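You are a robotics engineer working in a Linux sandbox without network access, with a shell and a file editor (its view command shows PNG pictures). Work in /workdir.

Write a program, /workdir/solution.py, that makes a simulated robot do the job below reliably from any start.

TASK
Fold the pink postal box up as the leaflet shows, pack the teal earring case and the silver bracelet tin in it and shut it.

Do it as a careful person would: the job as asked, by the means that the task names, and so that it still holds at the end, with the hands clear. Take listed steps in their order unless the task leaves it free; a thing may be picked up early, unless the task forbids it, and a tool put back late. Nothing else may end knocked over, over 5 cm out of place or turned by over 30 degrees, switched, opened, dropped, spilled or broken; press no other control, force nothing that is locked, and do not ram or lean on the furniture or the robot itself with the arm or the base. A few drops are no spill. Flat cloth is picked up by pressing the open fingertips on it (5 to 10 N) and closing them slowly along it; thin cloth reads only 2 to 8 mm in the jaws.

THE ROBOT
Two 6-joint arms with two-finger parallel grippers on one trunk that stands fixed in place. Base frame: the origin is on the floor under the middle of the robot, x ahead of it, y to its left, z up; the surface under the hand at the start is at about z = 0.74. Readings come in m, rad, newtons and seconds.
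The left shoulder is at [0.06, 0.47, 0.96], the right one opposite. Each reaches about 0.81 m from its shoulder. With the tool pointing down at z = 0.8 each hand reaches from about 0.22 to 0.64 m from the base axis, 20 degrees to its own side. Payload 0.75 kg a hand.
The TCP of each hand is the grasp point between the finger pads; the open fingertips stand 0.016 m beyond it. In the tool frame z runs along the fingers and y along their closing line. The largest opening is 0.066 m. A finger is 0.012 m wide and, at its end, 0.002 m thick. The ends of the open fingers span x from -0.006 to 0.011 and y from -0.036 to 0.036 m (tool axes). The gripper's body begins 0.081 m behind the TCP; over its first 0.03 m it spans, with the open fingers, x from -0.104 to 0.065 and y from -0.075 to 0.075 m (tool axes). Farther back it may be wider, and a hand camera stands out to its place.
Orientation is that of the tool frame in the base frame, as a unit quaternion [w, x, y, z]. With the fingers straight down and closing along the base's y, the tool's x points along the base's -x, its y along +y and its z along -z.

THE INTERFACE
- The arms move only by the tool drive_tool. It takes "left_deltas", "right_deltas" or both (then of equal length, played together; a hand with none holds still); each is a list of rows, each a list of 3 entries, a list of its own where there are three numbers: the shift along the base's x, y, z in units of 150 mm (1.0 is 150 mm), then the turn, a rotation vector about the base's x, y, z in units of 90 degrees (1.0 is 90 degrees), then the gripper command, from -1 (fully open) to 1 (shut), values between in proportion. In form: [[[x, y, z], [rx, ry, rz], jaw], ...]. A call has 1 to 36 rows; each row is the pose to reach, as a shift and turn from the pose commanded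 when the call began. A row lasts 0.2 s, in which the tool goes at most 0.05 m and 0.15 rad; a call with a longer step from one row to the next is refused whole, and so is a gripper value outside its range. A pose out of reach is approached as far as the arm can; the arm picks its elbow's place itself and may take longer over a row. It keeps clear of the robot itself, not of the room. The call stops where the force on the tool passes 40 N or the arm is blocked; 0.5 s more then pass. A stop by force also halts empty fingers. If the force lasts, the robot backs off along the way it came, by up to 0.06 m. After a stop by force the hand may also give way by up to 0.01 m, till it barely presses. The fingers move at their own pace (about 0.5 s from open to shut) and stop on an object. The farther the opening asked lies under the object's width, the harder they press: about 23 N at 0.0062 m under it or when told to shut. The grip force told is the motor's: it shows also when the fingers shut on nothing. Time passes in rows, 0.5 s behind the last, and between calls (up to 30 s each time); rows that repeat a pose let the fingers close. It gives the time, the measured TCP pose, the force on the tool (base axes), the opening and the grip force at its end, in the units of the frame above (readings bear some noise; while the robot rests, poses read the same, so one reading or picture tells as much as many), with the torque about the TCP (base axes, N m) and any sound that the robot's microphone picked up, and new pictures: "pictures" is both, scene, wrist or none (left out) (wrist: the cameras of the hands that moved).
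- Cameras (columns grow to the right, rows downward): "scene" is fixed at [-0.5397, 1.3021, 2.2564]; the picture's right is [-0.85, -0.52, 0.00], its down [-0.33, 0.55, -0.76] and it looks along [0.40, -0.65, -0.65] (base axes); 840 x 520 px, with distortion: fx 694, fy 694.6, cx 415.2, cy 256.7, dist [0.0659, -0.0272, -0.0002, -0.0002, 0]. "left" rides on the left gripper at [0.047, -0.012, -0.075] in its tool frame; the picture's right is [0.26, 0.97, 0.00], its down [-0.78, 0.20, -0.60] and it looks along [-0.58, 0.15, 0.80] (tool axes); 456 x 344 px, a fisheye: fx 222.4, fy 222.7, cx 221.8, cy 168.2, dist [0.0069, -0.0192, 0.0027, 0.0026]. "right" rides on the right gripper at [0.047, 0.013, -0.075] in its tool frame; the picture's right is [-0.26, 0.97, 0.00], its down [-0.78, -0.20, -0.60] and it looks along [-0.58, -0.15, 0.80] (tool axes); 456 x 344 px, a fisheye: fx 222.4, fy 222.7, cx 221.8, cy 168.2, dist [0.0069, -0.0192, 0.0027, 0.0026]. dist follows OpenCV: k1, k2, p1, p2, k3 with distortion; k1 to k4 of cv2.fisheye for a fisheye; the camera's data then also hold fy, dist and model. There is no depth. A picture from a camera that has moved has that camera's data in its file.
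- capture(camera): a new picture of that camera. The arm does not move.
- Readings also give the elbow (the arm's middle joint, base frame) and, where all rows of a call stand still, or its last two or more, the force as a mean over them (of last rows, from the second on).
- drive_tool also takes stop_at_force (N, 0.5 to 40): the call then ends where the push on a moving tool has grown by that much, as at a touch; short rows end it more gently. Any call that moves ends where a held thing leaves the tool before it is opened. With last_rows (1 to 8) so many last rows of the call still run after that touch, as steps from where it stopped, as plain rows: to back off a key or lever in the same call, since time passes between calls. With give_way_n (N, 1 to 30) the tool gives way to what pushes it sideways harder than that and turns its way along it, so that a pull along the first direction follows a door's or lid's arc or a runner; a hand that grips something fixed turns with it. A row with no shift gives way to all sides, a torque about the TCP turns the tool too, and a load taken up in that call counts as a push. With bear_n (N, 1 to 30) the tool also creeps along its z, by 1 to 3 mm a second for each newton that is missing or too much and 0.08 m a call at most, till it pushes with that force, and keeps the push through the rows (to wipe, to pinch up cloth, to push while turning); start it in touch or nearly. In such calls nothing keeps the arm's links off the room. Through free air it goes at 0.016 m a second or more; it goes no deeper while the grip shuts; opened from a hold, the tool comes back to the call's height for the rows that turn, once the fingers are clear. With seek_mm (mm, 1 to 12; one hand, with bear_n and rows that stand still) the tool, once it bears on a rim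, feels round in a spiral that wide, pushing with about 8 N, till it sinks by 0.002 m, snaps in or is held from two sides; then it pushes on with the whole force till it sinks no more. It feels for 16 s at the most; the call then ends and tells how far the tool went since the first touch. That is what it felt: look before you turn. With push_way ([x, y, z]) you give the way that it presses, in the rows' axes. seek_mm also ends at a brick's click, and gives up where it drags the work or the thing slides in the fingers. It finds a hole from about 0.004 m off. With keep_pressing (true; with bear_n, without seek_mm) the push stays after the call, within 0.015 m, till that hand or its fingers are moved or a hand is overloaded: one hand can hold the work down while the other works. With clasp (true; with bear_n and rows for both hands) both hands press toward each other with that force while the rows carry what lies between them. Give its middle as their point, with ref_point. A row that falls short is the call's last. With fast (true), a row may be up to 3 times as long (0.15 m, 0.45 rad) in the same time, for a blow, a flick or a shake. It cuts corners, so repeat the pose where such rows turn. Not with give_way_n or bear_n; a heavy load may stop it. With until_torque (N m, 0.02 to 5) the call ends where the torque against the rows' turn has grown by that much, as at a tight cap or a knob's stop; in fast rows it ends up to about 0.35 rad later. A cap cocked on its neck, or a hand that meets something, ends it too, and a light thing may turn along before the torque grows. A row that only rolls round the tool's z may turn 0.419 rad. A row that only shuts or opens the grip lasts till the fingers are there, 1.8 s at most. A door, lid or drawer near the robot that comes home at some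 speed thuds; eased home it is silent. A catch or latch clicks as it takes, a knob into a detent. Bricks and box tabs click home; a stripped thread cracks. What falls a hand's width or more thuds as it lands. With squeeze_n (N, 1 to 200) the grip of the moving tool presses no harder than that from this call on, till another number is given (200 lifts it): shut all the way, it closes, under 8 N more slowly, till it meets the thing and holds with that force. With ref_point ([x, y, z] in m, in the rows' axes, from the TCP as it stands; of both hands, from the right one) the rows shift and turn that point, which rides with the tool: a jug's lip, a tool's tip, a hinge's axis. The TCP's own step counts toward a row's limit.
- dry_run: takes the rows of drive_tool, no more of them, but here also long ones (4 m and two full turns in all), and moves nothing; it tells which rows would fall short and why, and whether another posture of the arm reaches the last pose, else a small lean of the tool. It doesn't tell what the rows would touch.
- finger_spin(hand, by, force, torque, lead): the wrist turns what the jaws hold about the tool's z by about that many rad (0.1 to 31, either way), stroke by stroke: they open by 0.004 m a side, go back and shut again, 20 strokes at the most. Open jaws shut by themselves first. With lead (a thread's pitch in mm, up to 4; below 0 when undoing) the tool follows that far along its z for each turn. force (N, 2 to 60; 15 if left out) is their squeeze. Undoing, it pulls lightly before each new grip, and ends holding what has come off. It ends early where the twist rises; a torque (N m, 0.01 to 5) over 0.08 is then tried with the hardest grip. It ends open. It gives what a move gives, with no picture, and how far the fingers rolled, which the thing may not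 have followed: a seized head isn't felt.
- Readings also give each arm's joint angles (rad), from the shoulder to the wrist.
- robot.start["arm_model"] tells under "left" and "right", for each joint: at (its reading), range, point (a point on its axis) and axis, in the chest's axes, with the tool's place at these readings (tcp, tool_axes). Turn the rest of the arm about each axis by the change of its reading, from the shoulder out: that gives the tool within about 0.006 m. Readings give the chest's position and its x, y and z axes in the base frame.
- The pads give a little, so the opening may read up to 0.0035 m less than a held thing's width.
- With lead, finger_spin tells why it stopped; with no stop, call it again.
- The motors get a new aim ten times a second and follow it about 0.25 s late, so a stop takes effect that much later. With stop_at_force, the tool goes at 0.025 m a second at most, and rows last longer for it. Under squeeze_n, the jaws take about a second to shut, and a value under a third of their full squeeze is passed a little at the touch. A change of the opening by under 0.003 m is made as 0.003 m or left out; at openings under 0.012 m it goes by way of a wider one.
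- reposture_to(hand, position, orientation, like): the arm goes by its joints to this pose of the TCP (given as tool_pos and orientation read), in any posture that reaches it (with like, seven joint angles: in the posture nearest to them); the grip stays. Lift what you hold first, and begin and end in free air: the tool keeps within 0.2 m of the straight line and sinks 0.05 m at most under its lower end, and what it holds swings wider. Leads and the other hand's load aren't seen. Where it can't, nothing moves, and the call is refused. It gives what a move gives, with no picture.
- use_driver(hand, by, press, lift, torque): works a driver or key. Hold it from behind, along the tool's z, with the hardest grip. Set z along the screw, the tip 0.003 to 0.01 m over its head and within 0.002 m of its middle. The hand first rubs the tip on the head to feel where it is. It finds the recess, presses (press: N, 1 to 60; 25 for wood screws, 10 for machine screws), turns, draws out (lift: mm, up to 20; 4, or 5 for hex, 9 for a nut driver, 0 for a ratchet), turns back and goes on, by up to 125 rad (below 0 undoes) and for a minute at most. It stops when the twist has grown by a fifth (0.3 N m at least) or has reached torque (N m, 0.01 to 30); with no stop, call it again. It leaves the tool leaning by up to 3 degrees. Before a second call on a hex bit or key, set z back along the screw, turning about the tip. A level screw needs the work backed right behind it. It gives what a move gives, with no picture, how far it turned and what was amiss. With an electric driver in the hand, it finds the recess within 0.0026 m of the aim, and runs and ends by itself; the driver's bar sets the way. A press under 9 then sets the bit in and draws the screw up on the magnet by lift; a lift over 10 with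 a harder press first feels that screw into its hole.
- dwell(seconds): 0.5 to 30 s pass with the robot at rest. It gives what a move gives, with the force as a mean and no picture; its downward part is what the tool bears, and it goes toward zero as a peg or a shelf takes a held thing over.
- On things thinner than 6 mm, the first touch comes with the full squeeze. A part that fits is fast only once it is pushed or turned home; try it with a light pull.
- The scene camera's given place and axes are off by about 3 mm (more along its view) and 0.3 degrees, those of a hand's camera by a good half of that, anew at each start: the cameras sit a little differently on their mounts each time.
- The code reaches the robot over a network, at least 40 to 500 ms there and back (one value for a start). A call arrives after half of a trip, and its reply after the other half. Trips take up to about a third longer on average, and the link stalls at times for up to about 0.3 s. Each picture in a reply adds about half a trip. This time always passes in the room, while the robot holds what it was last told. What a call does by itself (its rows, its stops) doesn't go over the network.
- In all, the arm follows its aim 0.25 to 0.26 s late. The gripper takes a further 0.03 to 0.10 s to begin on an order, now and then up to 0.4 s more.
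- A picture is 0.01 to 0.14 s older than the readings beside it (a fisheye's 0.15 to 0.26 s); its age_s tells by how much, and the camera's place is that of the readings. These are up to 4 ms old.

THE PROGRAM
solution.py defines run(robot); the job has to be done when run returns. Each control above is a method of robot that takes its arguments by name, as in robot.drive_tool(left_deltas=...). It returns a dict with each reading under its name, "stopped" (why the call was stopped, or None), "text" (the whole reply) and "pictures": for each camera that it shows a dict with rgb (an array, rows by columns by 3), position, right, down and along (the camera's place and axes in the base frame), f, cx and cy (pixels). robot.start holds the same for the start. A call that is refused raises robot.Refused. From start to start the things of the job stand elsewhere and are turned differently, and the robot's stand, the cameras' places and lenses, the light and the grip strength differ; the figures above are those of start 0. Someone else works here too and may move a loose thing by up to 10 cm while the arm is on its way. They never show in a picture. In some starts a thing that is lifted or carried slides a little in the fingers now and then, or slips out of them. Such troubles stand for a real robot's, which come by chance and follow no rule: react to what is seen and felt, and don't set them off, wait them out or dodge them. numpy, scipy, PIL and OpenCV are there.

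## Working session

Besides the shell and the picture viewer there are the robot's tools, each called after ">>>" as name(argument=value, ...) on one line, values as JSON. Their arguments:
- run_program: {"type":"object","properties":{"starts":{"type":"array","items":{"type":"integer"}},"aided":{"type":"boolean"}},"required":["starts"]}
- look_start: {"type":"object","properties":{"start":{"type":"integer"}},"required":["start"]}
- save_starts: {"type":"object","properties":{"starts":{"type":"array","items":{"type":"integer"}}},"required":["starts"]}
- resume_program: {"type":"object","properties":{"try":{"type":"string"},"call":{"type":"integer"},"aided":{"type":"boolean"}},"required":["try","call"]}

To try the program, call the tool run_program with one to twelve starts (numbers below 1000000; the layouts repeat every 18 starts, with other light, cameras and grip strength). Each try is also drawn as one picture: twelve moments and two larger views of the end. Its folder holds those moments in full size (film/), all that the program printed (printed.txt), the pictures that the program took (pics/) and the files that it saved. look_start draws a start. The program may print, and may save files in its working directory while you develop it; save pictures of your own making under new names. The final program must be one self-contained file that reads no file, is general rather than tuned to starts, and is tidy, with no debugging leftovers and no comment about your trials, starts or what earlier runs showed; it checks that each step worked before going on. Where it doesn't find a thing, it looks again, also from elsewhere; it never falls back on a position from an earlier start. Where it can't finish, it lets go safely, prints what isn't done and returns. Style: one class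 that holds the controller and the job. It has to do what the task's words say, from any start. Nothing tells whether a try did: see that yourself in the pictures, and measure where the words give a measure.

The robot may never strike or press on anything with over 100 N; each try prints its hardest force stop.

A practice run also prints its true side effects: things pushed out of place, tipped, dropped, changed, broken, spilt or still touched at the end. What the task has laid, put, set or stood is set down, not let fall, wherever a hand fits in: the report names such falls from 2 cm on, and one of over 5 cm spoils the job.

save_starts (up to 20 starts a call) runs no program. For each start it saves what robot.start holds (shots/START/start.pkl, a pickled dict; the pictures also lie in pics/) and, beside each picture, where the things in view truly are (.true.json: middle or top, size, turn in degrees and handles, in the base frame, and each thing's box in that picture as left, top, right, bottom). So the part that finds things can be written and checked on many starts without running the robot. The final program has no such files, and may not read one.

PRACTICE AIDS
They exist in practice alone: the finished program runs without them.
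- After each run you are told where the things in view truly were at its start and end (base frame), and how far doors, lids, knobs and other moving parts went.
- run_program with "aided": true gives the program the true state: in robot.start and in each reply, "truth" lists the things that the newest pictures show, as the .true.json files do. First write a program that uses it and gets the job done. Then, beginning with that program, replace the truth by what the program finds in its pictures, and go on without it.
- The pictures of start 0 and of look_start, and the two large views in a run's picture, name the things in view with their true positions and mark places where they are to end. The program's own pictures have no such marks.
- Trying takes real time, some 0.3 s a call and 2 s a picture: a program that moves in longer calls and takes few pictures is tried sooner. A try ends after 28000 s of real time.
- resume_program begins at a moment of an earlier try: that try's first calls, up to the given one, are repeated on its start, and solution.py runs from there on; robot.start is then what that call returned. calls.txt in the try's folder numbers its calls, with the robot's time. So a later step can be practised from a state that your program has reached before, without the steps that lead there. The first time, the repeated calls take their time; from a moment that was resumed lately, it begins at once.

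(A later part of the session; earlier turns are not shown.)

View /workdir/pics/viz.png

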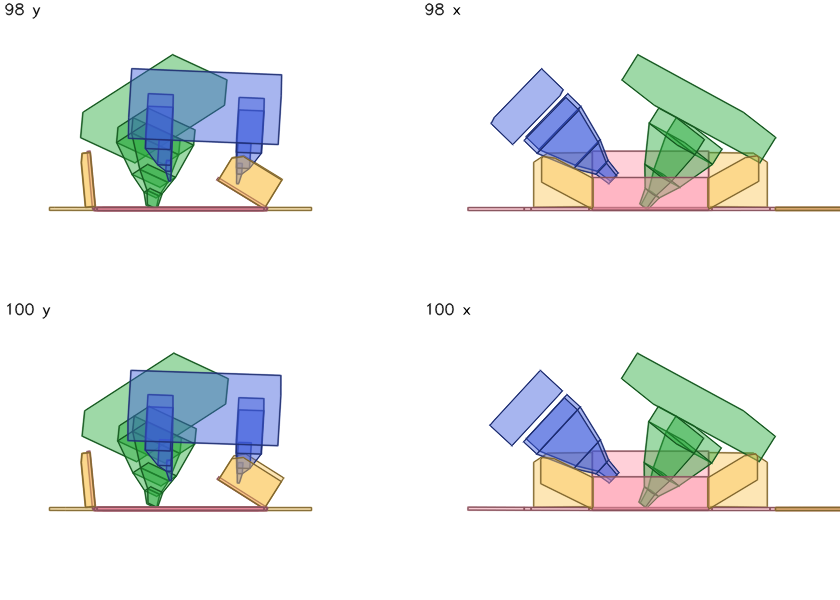

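```bash
cd /workdir && mkdir -p bak/8 && cp src/*.py bak/8/ && wc -l src/*.py && cat solution.py && cat dev/dev2.py && cat src/a_head.py src/a_view.py src/a_wmatch.py
```

```text
  218 src/a_head.py
  193 src/a_view.py
   41 src/a_wmatch.py
  223 src/b_arm.py
  187 src/c_plan.py
  272 src/d_fold.py
  238 src/e_look.py
  131 src/e_pack.py
  107 src/e_shut.py
   93 src/f_job.py
    4 src/z_run.py
 1707 total
import sys; sys.path.insert(0,'/workdir/dev')
from dev2 import *
def job(s):
    s.quiet=True; s.work()
def run(robot): main(robot,job)
import sys, pickle, os, glob, time, copy
SRC=''.join(open(f).read() for f in sorted(glob.glob('/workdir/src/[a-y]_*.py')))
_p=f'/tmp/_all_{os.getpid()}.py'; open(_p,'w').write(SRC)
exec(compile(SRC,_p,'exec'))
sys.path.insert(0,'/workdir/dev')
np.set_printoptions(suppress=True,precision=3,linewidth=200)
TN={'back wall':'back','front wall':'front','left side':'side-','right side':'side+','wall top':'top','inner wall':'inner','left back ear':'back ear-','right back ear':'back ear+','left front ear':'front ear-','right front ear':'front ear+','lid':'lid','lid flap':'flap','left lid wing':'wing-','right lid wing':'wing+'}
AB={'back ear-':'eB-','back ear+':'eB+','front ear-':'eF-','front ear+':'eF+','side-':'s-','side+':'s+','wing-':'w-','wing+':'w+'}
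def flat_pose(x,y,yaw): return pose((x,y,TABLE),rot(EZ*yaw))
def fmt(v,n=0): return ','.join(f'{x:.{n}f}' for x in v)
class Dev(BoxPacker):
    """truth is only printed, never used"""
    quiet=True; tpose=None; stepno=0
    def __init__(s,robot):
        s.log=[('start',{},robot.start,None)]; s.ncall=0; s.states={}; s.fits=[]; s.shown={}; s.t0=time.time()
        if robot.start.get('t',1)==0: super().__init__(robot)
        else: s.robot=robot; s.now=robot.start
        s.T={}; s.tang={}; s.upd(robot.start); s.out=open('detail.txt','w')
    def p(s,*a): print(*a,file=s.out,flush=True)
    def upd(s,r):
        if r.get('truth'):
            s.seen={}
            for t in r['truth']:
                n=t['name'].replace('pink postal box','').strip(); s.T[n]=t
                if n in TN: s.tang[TN[n]]=t['now']; s.seen[TN[n]]=t
            if len(s.seen)>=3: s.tpose=s.fitbox()
    def titems(s):
        return {k:pose(np.array(s.T[n]['centre'])-EZ*.009,turn(EZ,s.T[n]['yaw'])) for k,n in (('case','teal earring case'),('tin','silver bracelet tin'))}
    def fitbox(s):
        F=panel_frames(s.tang); A=np.array([F[n][:3,3] for n in s.seen]); B=np.array([t['pivot'] for t in s.seen.values()])
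        a,b=A.mean(0),B.mean(0); A=A-a; B=B-b
        yaw=np.arctan2((A[:,0]*B[:,1]-A[:,1]*B[:,0]).sum(),(A[:,:2]*B[:,:2]).sum())
        p=b-rot(EZ*yaw)@a
        return flat_pose(p[0],p[1],yaw)
    def call(s,name,**k):
        r=super().call(name,**k); s.ncall+=1; s.upd(r)
        for l in r.get('text','').split('\n'):
            if l and "stops so far" not in l and not l.startswith(('left_','right_','chest','t:','left joints','right joints')) and name!='capture': s.p('   >>',s.ncall,l[:150])
        s.log.append((name,{},{k:v for k,v in r.items() if k not in('pictures','truth')},dict(cmd=dict(s.cmd),tool={h:s.tool(h) for h in HANDS},box=s.box,tpose=s.tpose,tang=dict(s.tang),angles=dict(s.angles),n=s.ncall)))
        return r
    def save(s):
        s.states[s.ncall]=pickle.dumps({k:v for k,v in s.__dict__.items() if k not in('robot','log','states','sightings','lens','out','fits','t0')})
    def back(s,run,call,start=None):
        f=glob.glob(f'/workdir/runs/{run:03d}_start'+('*' if start is None else str(start)))[0]
        st=pickle.load(open(f+'/states.pkl','rb')); s.__dict__.update(pickle.loads(st[call])); s.now={k:v for k,v in s.now.items() if k!='pictures'}
        s.lens={h:s.unpack(v) for h,v in st['lens'].items()}; s.sightings=[]; s.__dict__.setdefault('packed',{}); s.bounds=np.maximum(s.limits[:, 0] + .02, [-9, -9, BEND + .3, -9, .15, -9]), s.limits[:, 1] - .02; s.__dict__.setdefault('mishaps',{h:[] for h in HANDS}); s.__dict__.setdefault('former',dict(s.angles)); s.__dict__.setdefault('locked',{n:89.6 for n in LINKS if n.startswith(('front','top','inner','side')) and s.clicks>1}); s.angles.update(s.locked)
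        for v in s.lens.values(): v.cover=v.hidden
    def auto(s,*cands):
        t=s.now['t']
        for run,start,call in cands:
            st=pickle.load(open(glob.glob(f'/workdir/runs/{run:03d}_start{start}')[0]+'/states.pkl','rb'))
            if abs(pickle.loads(st[call])['now']['t']-t)<1.5 and np.allclose(pickle.loads(st[call])['now']['left_tool_pos'],s.now['left_tool_pos'],atol=2e-3): return s.back(run,call,start)
        raise Exception(f'no state at t={t}')
    @staticmethod
    def pack_view(v): return (v.pic,v.T,v.hand,v.q,v.hidden)
    @staticmethod
    def unpack(p):
        v=View(*p[:4]); v.hidden=p[4]; v.cover|=v.hidden; return v
    def dump(s):
        for e in s.log[1:]: e[2].pop('pictures',None); e[2].pop('truth',None)
        s.states['lens']={h:s.pack_view(v) for h,v in s.lens.items()}
        pickle.dump((s.log,s.mount),open('log.pkl','wb')); pickle.dump(s.states,open('states.pkl','wb')); pickle.dump(s.fits,open('fits.pkl','wb'))
    def perr(s,B):
        if s.tpose is None: return ''
        d=gap(inv(s.tpose)@B,np.eye(4)); return f'{fmt(d[:3]*1e3)},{np.degrees(d[5]):.1f}'
    def note(s,what,*a):
        n=f'#{s.ncall}'
        if what=='step': s.save(); s.p(f'== {a[0]} {n} t={s.now["t"]:.0f} real={time.time()-s.t0:.0f}')
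        elif what=='plan': s.p(f'plan {a[0].hand} {a[0].cost:.1f} at {fmt(s.box[:2,3],2)},{np.degrees(heading(s.box))%360:.0f}')
        elif what=='stroke': s.p(f'  stroke {fmt(a[0])} hold {fmt(apply(a[1],EZ*TIP)[:2]*1e3)} z {fmt(a[1][:3,2],1)}')
        elif what=='slide': s.p(f'slide {n} {a[0].hand} {a[0].cost:.1f} by {fmt(a[1][:2],2)},{np.degrees(a[1][2]):.0f}')
        elif what=='route':
            if a[0]>1.5: s.p(f'  route {n} cost {a[0]:.1f}')
        elif what=='sight': s.p(f'  sight {a[0].hand[0]} {a[1].share:.2f} {a[1].count}'); s.fits.append(dict(what=what,n=s.ncall,views=[s.pack_view(a[0])],fit=a[1]._asdict(),tpose=s.tpose,tang=dict(s.tang)))
        elif what=='still': s.p('still',np.array(a[0])*1e3,''.join(a[1]))
        elif what=='calib': s.p(f'calib {n} rms {np.sqrt(np.mean(a[0]**2)):.2f} box {s.perr(s.box)}',*[h[0]+' '+fmt(np.degrees(s.calib[h][:6]),1) for h in HANDS])
        elif what=='marks': s.p(f'pad {fmt(a[0][:2,3],3)} {a[1]:.2f} leaflet {fmt(a[2][:2,3],3)},{np.degrees(heading(a[2])):.0f} {a[3]:.2f}')
        elif what in('look','inspect'):
            V,f=a; B=V[0].T@inv(f.cameras[0])@f.box if what=='look' else f.box
            ang=' '.join(f'{AB.get(k,k)}={v:.0f}'+(f'({s.tang[k]:.0f})' if k in s.tang else '')+('!' if abs(v-s.tang.get(k,v))>4 else '') for k,v in f.angles.items() if k in s.loose or what=='inspect' and abs(v-s.tang.get(k,v))>2.5)
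            s.p(f'  {what} {n} {V[0].hand[0] if what=="look" else ""} sh {f.share:.2f} n {f.count} err {s.perr(B)} {ang}')
            s.fits.append(dict(what=what,n=s.ncall,views=[s.pack_view(v) for v in V],fit=f._asdict(),tpose=s.tpose,tang=dict(s.tang),box=s.box,angles=dict(s.angles),loose=dict(s.loose)))
        elif what=='locate':
            t=s.T.get({'earring case':'teal earring case','bracelet tin':'silver bracelet tin'}[a[0]])
            s.p(f'  locate {n} {a[0][-4:]} {a[3]:.2f} at {fmt(a[2][:2,3],3)}',f"err {fmt((a[2][:2,3]-t['centre'][:2])*1e3)},{(np.degrees(heading(a[2]))-t['yaw']+45)%90-45:.0f}" if t else '')
            s.fits.append(dict(what=what,n=s.ncall,name=a[0],views=[s.pack_view(a[1])],T=a[2],contrast=a[3],truth=t))
        else: s.p(what,n,*a)
    def recover(s):
        import traceback; s.p('RECOVER',s.ncall,sys.exc_info()[1],[x.name for x in traceback.extract_tb(sys.exc_info()[2])[1:]]); super().recover()
    def show(s,label,h=None,y=0,cam=None):
        if s.quiet is True or s.quiet and label not in s.quiet or s.tpose is None: return
        for c in (cam or h or 'scene').split(): s.call('capture',camera=c)
        b=s.T.get('',{})
        txt=f"    {label:6s}#{s.ncall} box {s.perr(s.box)}"+(f" t{b['tilt']}" if b.get('tilt') else '')+' '+' '.join(f'{AB.get(k,k)}={v:.0f}' for k,v in s.tang.items() if abs(v-s.shown.get(k,0))>.8)
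        s.shown.update({k:v for k,v in s.tang.items() if abs(v-s.shown.get(k,0))>.8})
        if h:
            T=inv(s.tpose)@s.tool(h); x=(4.5-5.5*np.tanh(8*T[2,0]))*MM
            txt+=f" | {h[0]} {fmt(apply(T,[x,y,TIP])*1000,1)} F {fmt(s.box[:3,:3].T@s.now[h+'_contact_force'])} w{s.now[h+'_grip_width']*1000:.0f}"
        s.p(txt)
    def work(s):
        super().work(); s.save(); s.p('END',s.ncall,'t',s.now['t'],'real',round(time.time()-s.t0))
    def go(s,first=0,last=99,tries=5):
        for k,step in enumerate(s.steps()):
            if first<=k<=last: s.stepno=k; s.achieve(*step,tries=tries)
        s.save(); s.p('END',s.ncall,'t',s.now['t'],'real',round(time.time()-s.t0))
def main(robot,f):
    s=Dev(robot)
    try: f(s)
    except Stuck as e:
        import traceback; s.p('STUCK',s.ncall,e,[(x.name,x.lineno) for x in traceback.extract_tb(e.__traceback__)[2:]]); print('STUCK',e)
    finally: s.dump()
"""Fold the pink postal box, pack the earring case and the bracelet tin, and shut it.

Box frame: origin under the middle of the floor, x along the long side, y toward the lid, z up.
"""
import re
from collections import namedtuple
from contextlib import suppress
from functools import partial
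from itertools import product

import cv2
import numpy as np
from scipy.optimize import least_squares
from scipy.spatial import ConvexHull
from scipy.spatial.transform import Rotation

MM = 1e-3
EX, EY, EZ = np.eye(3)
TABLE = .74
CARD = 2.9 * MM
LEAFLET, LEAFLET_LEAN = (.42, .297), np.radians(27)
DESK, PAD = (.8, 1.2), (.1, .18, .008)
PLATFORM = np.array([-1, -.62, .785]), np.array([.18, .62, .835])       # the robot's, that the arms stand on
ARM_FOOT = np.array([-.1, -.1, -.13]), np.array([.1, .1, .04])             # from the shoulder
ITEM_WIDTH, ITEM_HEIGHT = .056, .018

HANDS = ('left', 'right')
OTHER = {'left': 'right', 'right': 'left'}
SIDE = {'left': -1, 'right': 1}
JOINTS = [0, 1, 3, 4, 5, 6]
UPPER, BEND, FORE, HAND = .3059, .1959, .3001, .1997
TIP, OPEN = .016, .066
STIFF = np.array([100, 265, 227, 35, 45, 20.])       # N m / rad
BAND = np.array([4.5, 13, 9.3, 3, 3, 4.5]) * 1e-3    # rad that friction lets a joint trail
PARK = np.array([.2, -.37, 1.88, 0, 1.63, .2])
CALIB_DOUBT = np.r_[[.02] * 3, [.04] * 3, .02, .02, [.002] * 3, [.005] * 3, [.0012] * 3, [.003] * 3]
DOWN = np.diag([-1., 1, -1])

# The hand as balls: x, y, z, radius (mm, tool frame) and the finger that each rides on.
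BALLS = np.array(
    [(x, s * y, z, r, s) for s in (1, -1) for x, y, z, r in (
        (4.5, 2, 10, 4), (0, 4, -3, 5), (9, 4, -3, 5), (-6, 9, -20, 8), (13, 9, -20, 8),
        (-12, 13, -38, 10), (17, 13, -38, 10), (-16, 15, -57, 12), (19, 15, -57, 12))]
    + [(x, y, -94, 21, 0) for x in (-17, 9) for y in (-56, -28, 0, 28, 56)]
    + [(53, 0, -85, 21, 0), (-85, 0, -120, 33, 0), (-48, 0, -128, 20, 0),
       (-3, 0, -132, 38, 0), (0, 0, -168, 38, 0), (0, 0, -200, 44, 0)], float) * [MM, MM, MM, MM, 1]

# Corners of a finger (tool frame, y from its pad).
FINGER = np.array([(x, y, z) for z, xs, thick in ((16, (-1, 10), 2), (-57, (-22, 24), 25), (-75, (-22, 24), 40))
                   for x in xs for y in (0, thick)]) * MM

# Panels of the blank (mm): parent, a point of the crease, the way out from it, and the outline.
PANELS = {
    'floor': (None, (0, -61.5), (0, 1), [(-86.5, -61.5), (86.5, -61.5), (86.5, 61.5), (-86.5, 61.5)]),
    'front': ('floor', (0, -61.5), (0, -1), [(86.5, -61.5), (-86.5, -61.5), (-86.5, -119.4), (86.5, -119.4)]),
    'top': ('front', (0, -119.4), (0, -1), [(83.5, -119.4), (-83.5, -119.4), (-83.5, -126.3), (83.5, -126.3)]),
    'inner': ('top', (0, -126.3), (0, -1), [(83.5, -126.3), (-83.5, -126.3), (-82, -182.5), (82, -182.5)]),
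    'back': ('floor', (0, 61.5), (0, 1), [(-86.5, 61.5), (86.5, 61.5), (86.5, 119.5), (-86.5, 119.5)]),
    'lid': ('back', (0, 119.5), (0, 1), [(-82.3, 119.5), (82.3, 119.5), (82.3, 232.8), (-82.3, 232.8)]),
    'flap': ('lid', (0, 232.8), (0, 1), [(-78, 232.8), (78, 232.8), (66, 283), (-66, 283)]),
    **{name + mark: (parent + mark * (parent == 'side'), (s * x, y), (s * u, v), [(s * a, b) for a, b in outline][::s])
       for s, mark in ((1, '+'), (-1, '-')) for name, parent, (x, y), (u, v), outline in (
           ('side', 'floor', (86.5, 0), (1, 0), [(86.5, -58.2), (144.5, -58.2), (144.5, 58.2), (86.5, 58.2)]),
           ('front ear', 'side', (116, -58.2), (0, -1), [(143, -58.2), (89, -58.2), (89, -117), (134, -117), (143, -103)]),
           ('back ear', 'side', (116, 58.2), (0, 1), [(89, 58.2), (143, 58.2), (143, 103), (134, 117), (89, 117)]),
           ('wing', 'lid', (82.3, 176.5), (1, 0),
            [(82.3, 125), (86, 126), (100, 134), (115, 151), (126, 174), (131, 195), (131, 210), (82.3, 229)]))}}
FLOOR_BACK = [(x, y, (y - 25) ** 2 / 400) for x in (-20, 0, 20) for y in (15, 25, 35)]
WALL_TOP = [(x, -56.5, 0) for x in (-65, -45, 45, 65)]
ROLLED = dict.fromkeys(('front', 'top', 'inner', 'side+', 'side-', 'front ear+', 'front ear-'), 89.6)


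Fit = namedtuple('Fit', 'box angles cameras score share count info misfits')
Task = namedtuple('Task', 'paths costs widths picks hands coupling presses', defaults=[HANDS, None, False])
Load = namedtuple('Load', 'hand name source grip')
Plan = namedtuple('Plan', 'cost hand path others')


class Stuck(Exception):
    """The job cannot go on."""


def unit(v):
    return np.asarray(v, float) / np.linalg.norm(v, axis=-1, keepdims=True)


def rot(v):
    v = np.asarray(v, float)
    return cv2.Rodrigues(v)[0] if v.ndim == 1 else Rotation.from_rotvec(v).as_matrix()


def turn(axis, degrees):
    return rot(np.multiply.outer(np.radians(degrees), axis))


def pose(p=(0, 0, 0), R=np.eye(3)):
    T = np.zeros(np.broadcast_shapes(np.shape(p)[:-1], np.shape(R)[:-2]) + (4, 4))
    T[..., :3, :3], T[..., :3, 3], T[..., 3, 3] = R, p, 1
    return T


def inv(T):
    return pose(-T[:3, :3].T @ T[:3, 3], T[:3, :3].T)


def apply(T, P):
    return np.asarray(P) @ np.swapaxes(T[..., :3, :3], -1, -2) + (T[..., :3, 3] if np.ndim(P) == 1 else T[..., None, :3, 3])


def nudge(x):
    return pose(x[:3], rot(x[3:]))


def gap(A, B):
    return np.r_[A[:3, 3] - B[:3, 3], Rotation.from_matrix(A[:3, :3] @ B[:3, :3].T).as_rotvec()]


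def shifted(T, d):
    return pose(T[:3, 3] + d[:3], rot(d[3:]) @ T[:3, :3])


def raised(T, height):
    return pose(T[..., :3, 3] + EZ * height, T[..., :3, :3])


def heading(T):
    return np.arctan2(T[1, 0], T[0, 0])


def slid(T, steps=np.zeros(3)):
    """The pose laid flat on the table and moved by steps of x, y and yaw."""
    return pose(steps * [1, 1, 0] + [*T[:2, 3], TABLE], rot((steps[..., 2:] + heading(T)) * EZ))


def by_tip(P, R, y=0.):
    """Tool pose that has the lower corner of the fingertip at tool y on the point P."""
    x = (4.5 - 5.5 * np.tanh(8 * R[..., 2, 0])) * MM
    return pose(P - R[..., 0] * x[..., None] - R[..., 1] * np.asarray(y)[..., None] - R[..., 2] * TIP, R)


def crease(name):
    """Frame of a panel in the flat blank: x out from its crease, y along it."""
< truncated lines 272-335 >
... at a place, in mm from the crease."""
        (place, own, lean, flip), width = self.grid[self.pick].T, self.width if width is None else width
        R = turn(EY, own + (self.ramp if ramp is None else ramp)) @ turn(EZ, -90 * flip) @ DOWN @ turn(EY, -lean * flip)
        P = np.stack(np.broadcast_arrays(out + self.offset[0], place + station, up + self.offset[1]), -1) + depth * R[..., 2]
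        T = self.frame @ by_tip(P * MM, R, finger * flip * width * MM / 2)
        return T, width * MM, self.frame[:3, :3] @ (push[0], 0, push[1])

    def arc(self, angle, radius, inward=0., along=0., lower=0.):
        """Way on a circle round the crease, with a push toward the crease and along the circle."""
        c, s = np.cos(np.radians(angle)), np.sin(np.radians(angle))
        return self.at(radius * c, radius * s - lower, push=(-inward * c - along * s, -inward * s + along * c))


def camera_pose(pic):
    u, _, v = np.linalg.svd(np.column_stack([pic['right'], pic['down'], pic['along']]))
    return pose(pic['position'], u @ v)


def rims(step=.006):
    """Points along the panels' rims: panel's number, place, outward direction, and the crease's number (0: cut)."""
    rows = []
    for k, name in enumerate(NAMES):
        joined = [k] + [j for j, child in enumerate(NAMES) if PANELS[child][0] == name]
        for a, b in zip(OUTLINES[name], np.roll(OUTLINES[name], -1, 0)):
            middle = apply(CREASES[name], np.r_[(a + b) / 2, 0])
            on = [j for j in joined if j and abs(apply(inv(CREASES[NAMES[j]]), middle)[0]) < 1e-4]
            n, out = int(np.linalg.norm(b - a) / step), unit(b - a)[::-1] * [1, -1]
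            rows += [(k, *(a + (b - a) * (i + .5) / n), 0, *out, 0, max(on, default=0)) for i in range(n)]
    rows = np.array(rows)
    return rows[:, 0].astype(int), rows[:, 1:4], rows[:, 4:7], rows[:, 7].astype(int)


def fences(outline):
    """The half planes of a convex outline, padded to eight."""
    out = unit(np.roll(outline, -1, 0) - outline)[:, ::-1] * [1, -1]
    return np.resize(np.c_[out, -(out * outline).sum(1)], (8, 3))


def lineage(name):
    return {name} | lineage(PANELS[name][0]) if name else set()


RIM_PANEL, RIM_POINT, RIM_OUT, RIM_CREASE = rims()
FENCES = np.array([fences(OUTLINES[name]) for name in NAMES])
MOVED_BY = np.array([[crease in lineage(name) for crease in NAMES[1:]] for name in NAMES])
FINE_OUTLINES = [np.c_[np.linspace(o, np.roll(o, -1, 0), 4, False, axis=1).reshape(-1, 2), np.zeros(4 * len(o))]
                 for o in OUTLINES.values()]


def box_frames(box, angles):
    return box @ np.array(list(panel_frames(angles).values()))


def first_hit(frames, eye, P, margin=0.):
    """For rays from the eye through points: the first panel met (-1: none), and how far beyond the point."""
    R, origin = frames[:, :3, :3], frames[:, :3, 3]
    e, d = np.einsum('kij,ki->kj', R, eye - origin), unit(P - eye) @ R
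    t = (np.sign(e[:, 2:]) * CARD / 2 - e[:, 2:]) / (d[..., 2] + 1e-12)
    at = e[:, None, :2] + t[..., None] * d[..., :2]
    inside = (at @ np.swapaxes(FENCES[..., :2], 1, 2) + FENCES[:, None, :, 2]).max(-1) < margin
    t = np.where(inside & (t > 0), t, np.inf)
    return np.where(np.isfinite(t.min(0)), t.argmin(0), -1), t.min(0) - np.linalg.norm(P - eye, axis=1)


class View:
    """A wrist picture, the pose of its camera, the arm's posture, and what the colours tell."""

    def __init__(self, pic, T, hand, q):
        self.pic, self.T, self.hand, self.q = pic, T, hand, q
        rgb = cv2.GaussianBlur(pic['rgb'].astype(np.float32), (0, 0), .7)
        level = rgb.mean(-1)
        self.red, self.blue = ((rgb[..., k] - rgb[..., 1]) / (level + 20) for k in (0, 2))
        self.pink, self.light = self.blue + .6 * self.red, np.log(level + 10)
        self.wood = np.clip((-.12 - self.blue + .15 * self.red) / .06, 0, 1)
        self.glare = np.clip((rgb[..., 0] - 246) / 6, 0, 1)
        self.card = np.clip((self.pink - .025) / .05, -1, 1)
        self.card[(self.card < 0) & (self.glare > 0) & (rgb.min(-1) > 215)] = 0
        self.teal = np.clip(-self.red / .15 - 1, 0, 1)
        self.pale = np.log((rgb.min(-1) + 10) / (np.percentile(rgb.min(-1), 65) + 10))
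        self.dark = (level < .4 * np.percentile(level, 80)) & (self.red < .25)
        self.hidden = np.zeros(level.shape, np.uint8)
        self.cover = cv2.dilate(cv2.morphologyEx(np.uint8(self.dark), cv2.MORPH_OPEN, np.ones((5, 5))), np.ones((5, 5))) \
            | cv2.erode(np.uint8(rgb.min(-1) > 238), np.ones((11, 11)))

    def edginess(self):
        slope = sum(k * np.hypot(*np.gradient(cv2.GaussianBlur(a, (0, 0), 1))) for a, k in ((self.light, 8), (self.blue, 25)))
        return np.tanh(slope) * (self.cover == 0)

    def project(self, P, T=None):
        T = self.T if T is None else T
        Q, k = (np.asarray(P) - T[:3, 3]) @ T[:3, :3], self.pic['dist']
        r = np.hypot(Q[..., 0], Q[..., 1]) + 1e-12
        a = np.arctan2(r, Q[..., 2])
        b = np.minimum(a * a, 2)
        s = a * (1 + b * (k[0] + b * (k[1] + b * (k[2] + b * k[3])))) / r
        return Q[..., :2] * s[..., None] * (self.pic['f'], self.pic['fy']) + (self.pic['cx'], self.pic['cy'])

    @staticmethod
    def read(image, uv, outside=0.):
        flat = np.float32(uv).reshape(-1, 2)
        grid = np.resize(flat, (len(flat) // 4096 + 1, min(len(flat), 4096), 2))
        out = cv2.remap(np.float32(image), grid, None, cv2.INTER_LINEAR, borderValue=[outside] * 4)
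        return out.reshape((-1,) + image.shape[2:])[:len(flat)].reshape(uv.shape[:-1] + image.shape[2:])

    def fill(self, image, P, T=None, value=1):
        cv2.fillPoly(image, [np.int32(self.project(P, T) * 8)], value, shift=3)

    def hide_robot(self, fingers, P, r):
        """Leave out the own fingers, the balls that stand for the rest of the robot, and the black corners."""
        for finger in fingers:
            cv2.fillConvexPoly(self.hidden, cv2.convexHull(np.int32(self.project(finger))), 1)
        for uv, size in zip(self.project(P), self.pic['f'] * (r + .004) / np.linalg.norm(P - self.T[:3, 3], axis=1)):
            cv2.circle(self.hidden, (int(uv[0]), int(uv[1])), int(1.1 * size), 1, -1)
        v, u = np.indices(self.hidden.shape)
        self.hidden = cv2.dilate(self.hidden | (np.hypot(u - self.pic['cx'], v - self.pic['cy']) > 222), np.ones((7, 7)))
        self.cover |= self.hidden

    def overlap(self, frames, T):
        """Pink minus other pixels within the box's outline."""
        mask = np.zeros_like(self.hidden)
        for frame, outline in zip(frames, FINE_OUTLINES):
            self.fill(mask, apply(frame, outline), T)
        return self.card[mask > self.cover].sum()

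    def edges(self, frames, T):
        """The box's edges that show from T: rim numbers, points, pixels, normals in the picture, and which end the pink."""
        eye, R = T[:3, 3], frames[RIM_PANEL, :3, :3]
        P = (R @ RIM_POINT[..., None])[..., 0] + frames[RIM_PANEL, :3, 3]
        out, ray = (R @ RIM_OUT[..., None])[..., 0], unit(P - eye)
        face = -np.sign((ray * R[..., 2]).sum(1))[:, None] * R[..., 2]
        P = P + face * CARD / 2
        across = unit(np.cross(np.cross(out, face), ray))
        across *= np.sign((across * out).sum(1))[:, None]
        pixel = np.linalg.norm(P - eye, axis=1) / self.pic['f']
        own, _ = first_hit(frames, eye, P - out * .002)
        beyond, depth = first_hit(frames, eye, P + across * (2 * pixel + CARD)[:, None], .001)
        parallel = np.abs((frames[beyond, :3, 2] * face).sum(1)) > .9
        level = parallel & (np.abs(((P - frames[beyond, :3, 3]) * face).sum(1)) < .004) & (beyond >= 0)
        band = (RIM_CREASE == 0) & (-(ray * out).sum(1) * CARD > 1.5 * pixel)
        uv = self.project(P, T)
        covered = sum(self.read(self.cover, self.project(P + across * k * pixel[:, None], T), 1) for k in (-2.5, 2.5))
        i = np.flatnonzero((own == RIM_PANEL) & (-(ray * face).sum(1) > .1) & ~level & ((beyond < 0) | band | ~parallel)
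                           & ((depth > -.01) | (RIM_CREASE > 0)) & (covered == 0))
        along = unit(self.project(P[i] + np.cross(out[i], face[i]) * 1e-4, T) - uv[i])[:, ::-1] * [1, -1]
        normal = along * np.sign(((self.project(P[i] + across[i] * 1e-4, T) - uv[i]) * along).sum(1))[:, None]
        return i, P[i], uv[i], normal, ((beyond < 0) | band)[i]

    def slopes(self, frames, T):
        """The edges that show and their panels, and how far they shift with the box's x, y, yaw, its angles and the camera's pose."""
        i, P, uv, normal, ends = self.edges(frames, T)
        g = np.stack([((self.project(P + 1e-5 * e, T) - uv) * normal).sum(1) for e in np.eye(3)], 1) / 1e-5
        middle = apply(frames[0], inv(CREASES['floor'])[:3, 3])
        bends = -(np.cross(P[:, None] - frames[1:, :3, 3], g[:, None]) * frames[1:, :3, 1]).sum(2) * MOVED_BY[RIM_PANEL[i]]
        return RIM_PANEL[i], uv, normal, ends, np.c_[g[:, :2], np.cross(P - middle, g)[:, 2], bends], -np.c_[g, np.cross(P - T[:3, 3], g)]

    def steps(self, uv, normal, ends, reach):
        """How well the picture shows each edge at offsets along its normal."""
        offsets = np.arange(-reach - 1.5, reach + 1.6, .5)
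        at = uv[:, None, None] + normal[:, None, None] * offsets[:, None, None] \
            + (normal[:, ::-1] * [1, -1])[:, None, None] * np.arange(-3, 4, 1.5)[:, None]
        seen = self.read(np.dstack([self.pink, self.light, 1. - self.cover, self.glare]), at).mean(2)
        inner, outer = (seen[:, :-6] + seen[:, 1:-5]) / 2, (seen[:, 6:] + seen[:, 5:-1]) / 2
        drop = (inner[..., 0] - outer[..., 0]) / .12 * np.clip((inner[..., 0] + .02 + .1 * inner[..., 3]) / .05, 0, 1)
        shade = np.abs(inner[..., 1] - outer[..., 1]) / .25 * (np.minimum(inner[..., 0], outer[..., 0]) > .02)
        return offsets[3:-3], np.where(ends[:, None], drop, shade) * (np.minimum(inner[..., 2], outer[..., 2]) > .99)


def fit_box(views, box, angles, doubt, rounds=7):
    """Fit the box's edges to views. 'doubt' holds how far x, y, yaw, each angle and each camera may be off (m, rad)."""
    n, start = len(NAMES) + 2, np.radians([angles[name] for name in NAMES[1:]])
    x = np.zeros(len(doubt))
    for k in range(rounds + 1):
        B = slid(box, x[:3])
        bent = dict(zip(NAMES[1:], np.degrees(start + x[3:n])))
        frames, cameras = box_frames(B, bent), [shifted(v.T, d) for v, d in zip(views, x[n:].reshape(-1, 6))]
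        rows = []
        for j, (view, T) in enumerate(zip(views, cameras)):
            panel, uv, normal, ends, by_box, by_camera = view.slopes(frames, T)
            if not len(uv):
                continue
            J = np.zeros((len(uv), len(x)))
            J[:, :n], J[:, n + 6 * j:n + 6 * j + 6] = by_box, by_camera
            width = np.clip(np.linalg.norm(J * doubt, axis=1), 2, 16) * .6 ** k + 1
            offsets, strength = view.steps(uv, normal, ends, np.ceil(2.2 * width.max()))
            peak = (strength[:, 1:-1] >= strength[:, :-2]) & (strength[:, 1:-1] > strength[:, 2:])
            merit = peak * np.tanh(strength[:, 1:-1]) * np.exp(-.5 * (offsets[1:-1] / width[:, None] / 1.3) ** 2)
            best = merit.argmax(1) + 1
            a, b, c = (strength[np.arange(len(uv)), best + d] for d in (-1, 0, 1))
            found = (merit.max(1) > .05) & (b > .35)
            rows.append((J, offsets[best] + np.clip((a - c) / (a - 2 * b + c - 1e-9), -1, 1) / 4,
                         found * np.minimum(b, 1) * np.where(ends, 1, .4), width, ends, panel))
        if not rows:
            return Fit(box, angles, cameras, -np.inf, 0., 0, np.diag(doubt ** -2.), [])
        J, error, weight, width, ends, panel = map(np.concatenate, zip(*rows))
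        step = np.zeros(len(x))
        for scale in (1.5, .7, .5, .5):
            w = weight / (1 + ((error - J @ step) / (scale * width)) ** 2) / (1.5 * width) ** 2
            info = (J.T * w) @ J + np.diag(doubt ** -2.)
            step = np.linalg.solve(info, (J.T * w) @ error - x / doubt ** 2)
        x += step
    hit = (weight > 0) & (np.abs(error) < 1.5)
    score = sum(v.overlap(frames, T) for v, T in zip(views, cameras)) / 30 + (hit - np.where(ends, .6, .4)).sum()
    misfits = [name for k, name in enumerate(NAMES) if (.55 - hit[ends & (panel == k)]).sum() > 3]
    return Fit(B, bent, cameras, score, hit[ends].sum() / max(ends.sum(), 1), hit.sum(), info, misfits)


def oblong(x, y, a, b, z=0.):
    return np.array([(x + u * a / 2, y + v * b / 2, z) for u, v in ((-1, -1), (1, -1), (1, 1), (-1, 1))])


# The things to be packed, from above: the yaws to try, and qualities of the pixels with the pieces that have them.
CIRCLE = turn(EZ, np.arange(0, 360, 15))[..., 0]
ITEMS = {
    'earring case': (np.arange(0, 90, 2), [
        (lambda view: view.teal, [oblong(x, y, .023, .023) for x, y in product((-.0155, .0155), repeat=2)])]),
    'bracelet tin': ([0], [
        (lambda view: 1.5 * view.pale, [CIRCLE * ITEM_WIDTH / 2]),
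        (lambda view: 4 * view.red, [oblong(x, y, .004, .004) for x, y, _ in CIRCLE * .019])])}


def match(views, layers, middle, span, yaws, cell, rim, eye=100 * EZ):
    """Find a shape from above. A layer is a quality of the pixels, a height, and the convex pieces that have that
    quality; they are seen from 'eye', which is given from the shape. Returns the pose and the contrast to the rim."""
    size = int((max(np.hypot(*piece[:, :2].T).max() + piece[:, 2].max() for *_, pieces in layers for piece in pieces) + rim) / cell) + 1
    axes = [m + np.arange(-(s // cell) - size, s // cell + size + 1) * cell for m, s in zip(middle, np.resize(span, 2))]
    grid, maps = np.stack(np.meshgrid(*axes, [0.], indexing='ij'), -1)[:, :, 0], []
    for quality, height, _ in layers:
        seen = sum(view.read(np.dstack([quality(view), np.ones_like(view.red)]) * (1 - view.hidden[..., None]),
                             view.project(grid + EZ * height)) for view in views)
        maps.append(seen[..., 0] / (seen[..., 1] + .2))
    disc, best = cv2.getStructuringElement(cv2.MORPH_ELLIPSE, (2 * int(rim / cell) + 1,) * 2), (-np.inf,)
    for yaw in yaws:
        score = 0
        for image, (*_, pieces) in zip(maps, layers):
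            inside = np.zeros((2 * size + 1,) * 2, np.uint8)
            for piece in pieces:
                P = piece @ rot(EZ * yaw).T
                P = eye[:2] + (P[:, :2] - eye[:2]) * eye[2] / np.maximum(eye[2] - P[:, 2:], .4 * eye[2])
                cv2.fillConvexPoly(inside, cv2.convexHull(np.int32((P[:, ::-1] / cell + size) * 16)), 1, shift=4)
            ring = cv2.dilate(inside, disc) - inside
            score = score + cv2.matchTemplate(image, np.float32(inside / max(inside.sum(), 1) - ring / max(ring.sum(), 1)), cv2.TM_CCORR)
        i, j = np.unravel_index(score.argmax(), score.shape)
        if score[i, j] > best[0]:
            best = score[i, j], pose(grid[i + size, j + size] + EZ * TABLE, rot(EZ * yaw))
    return best[1], best[0] / len(layers)
```

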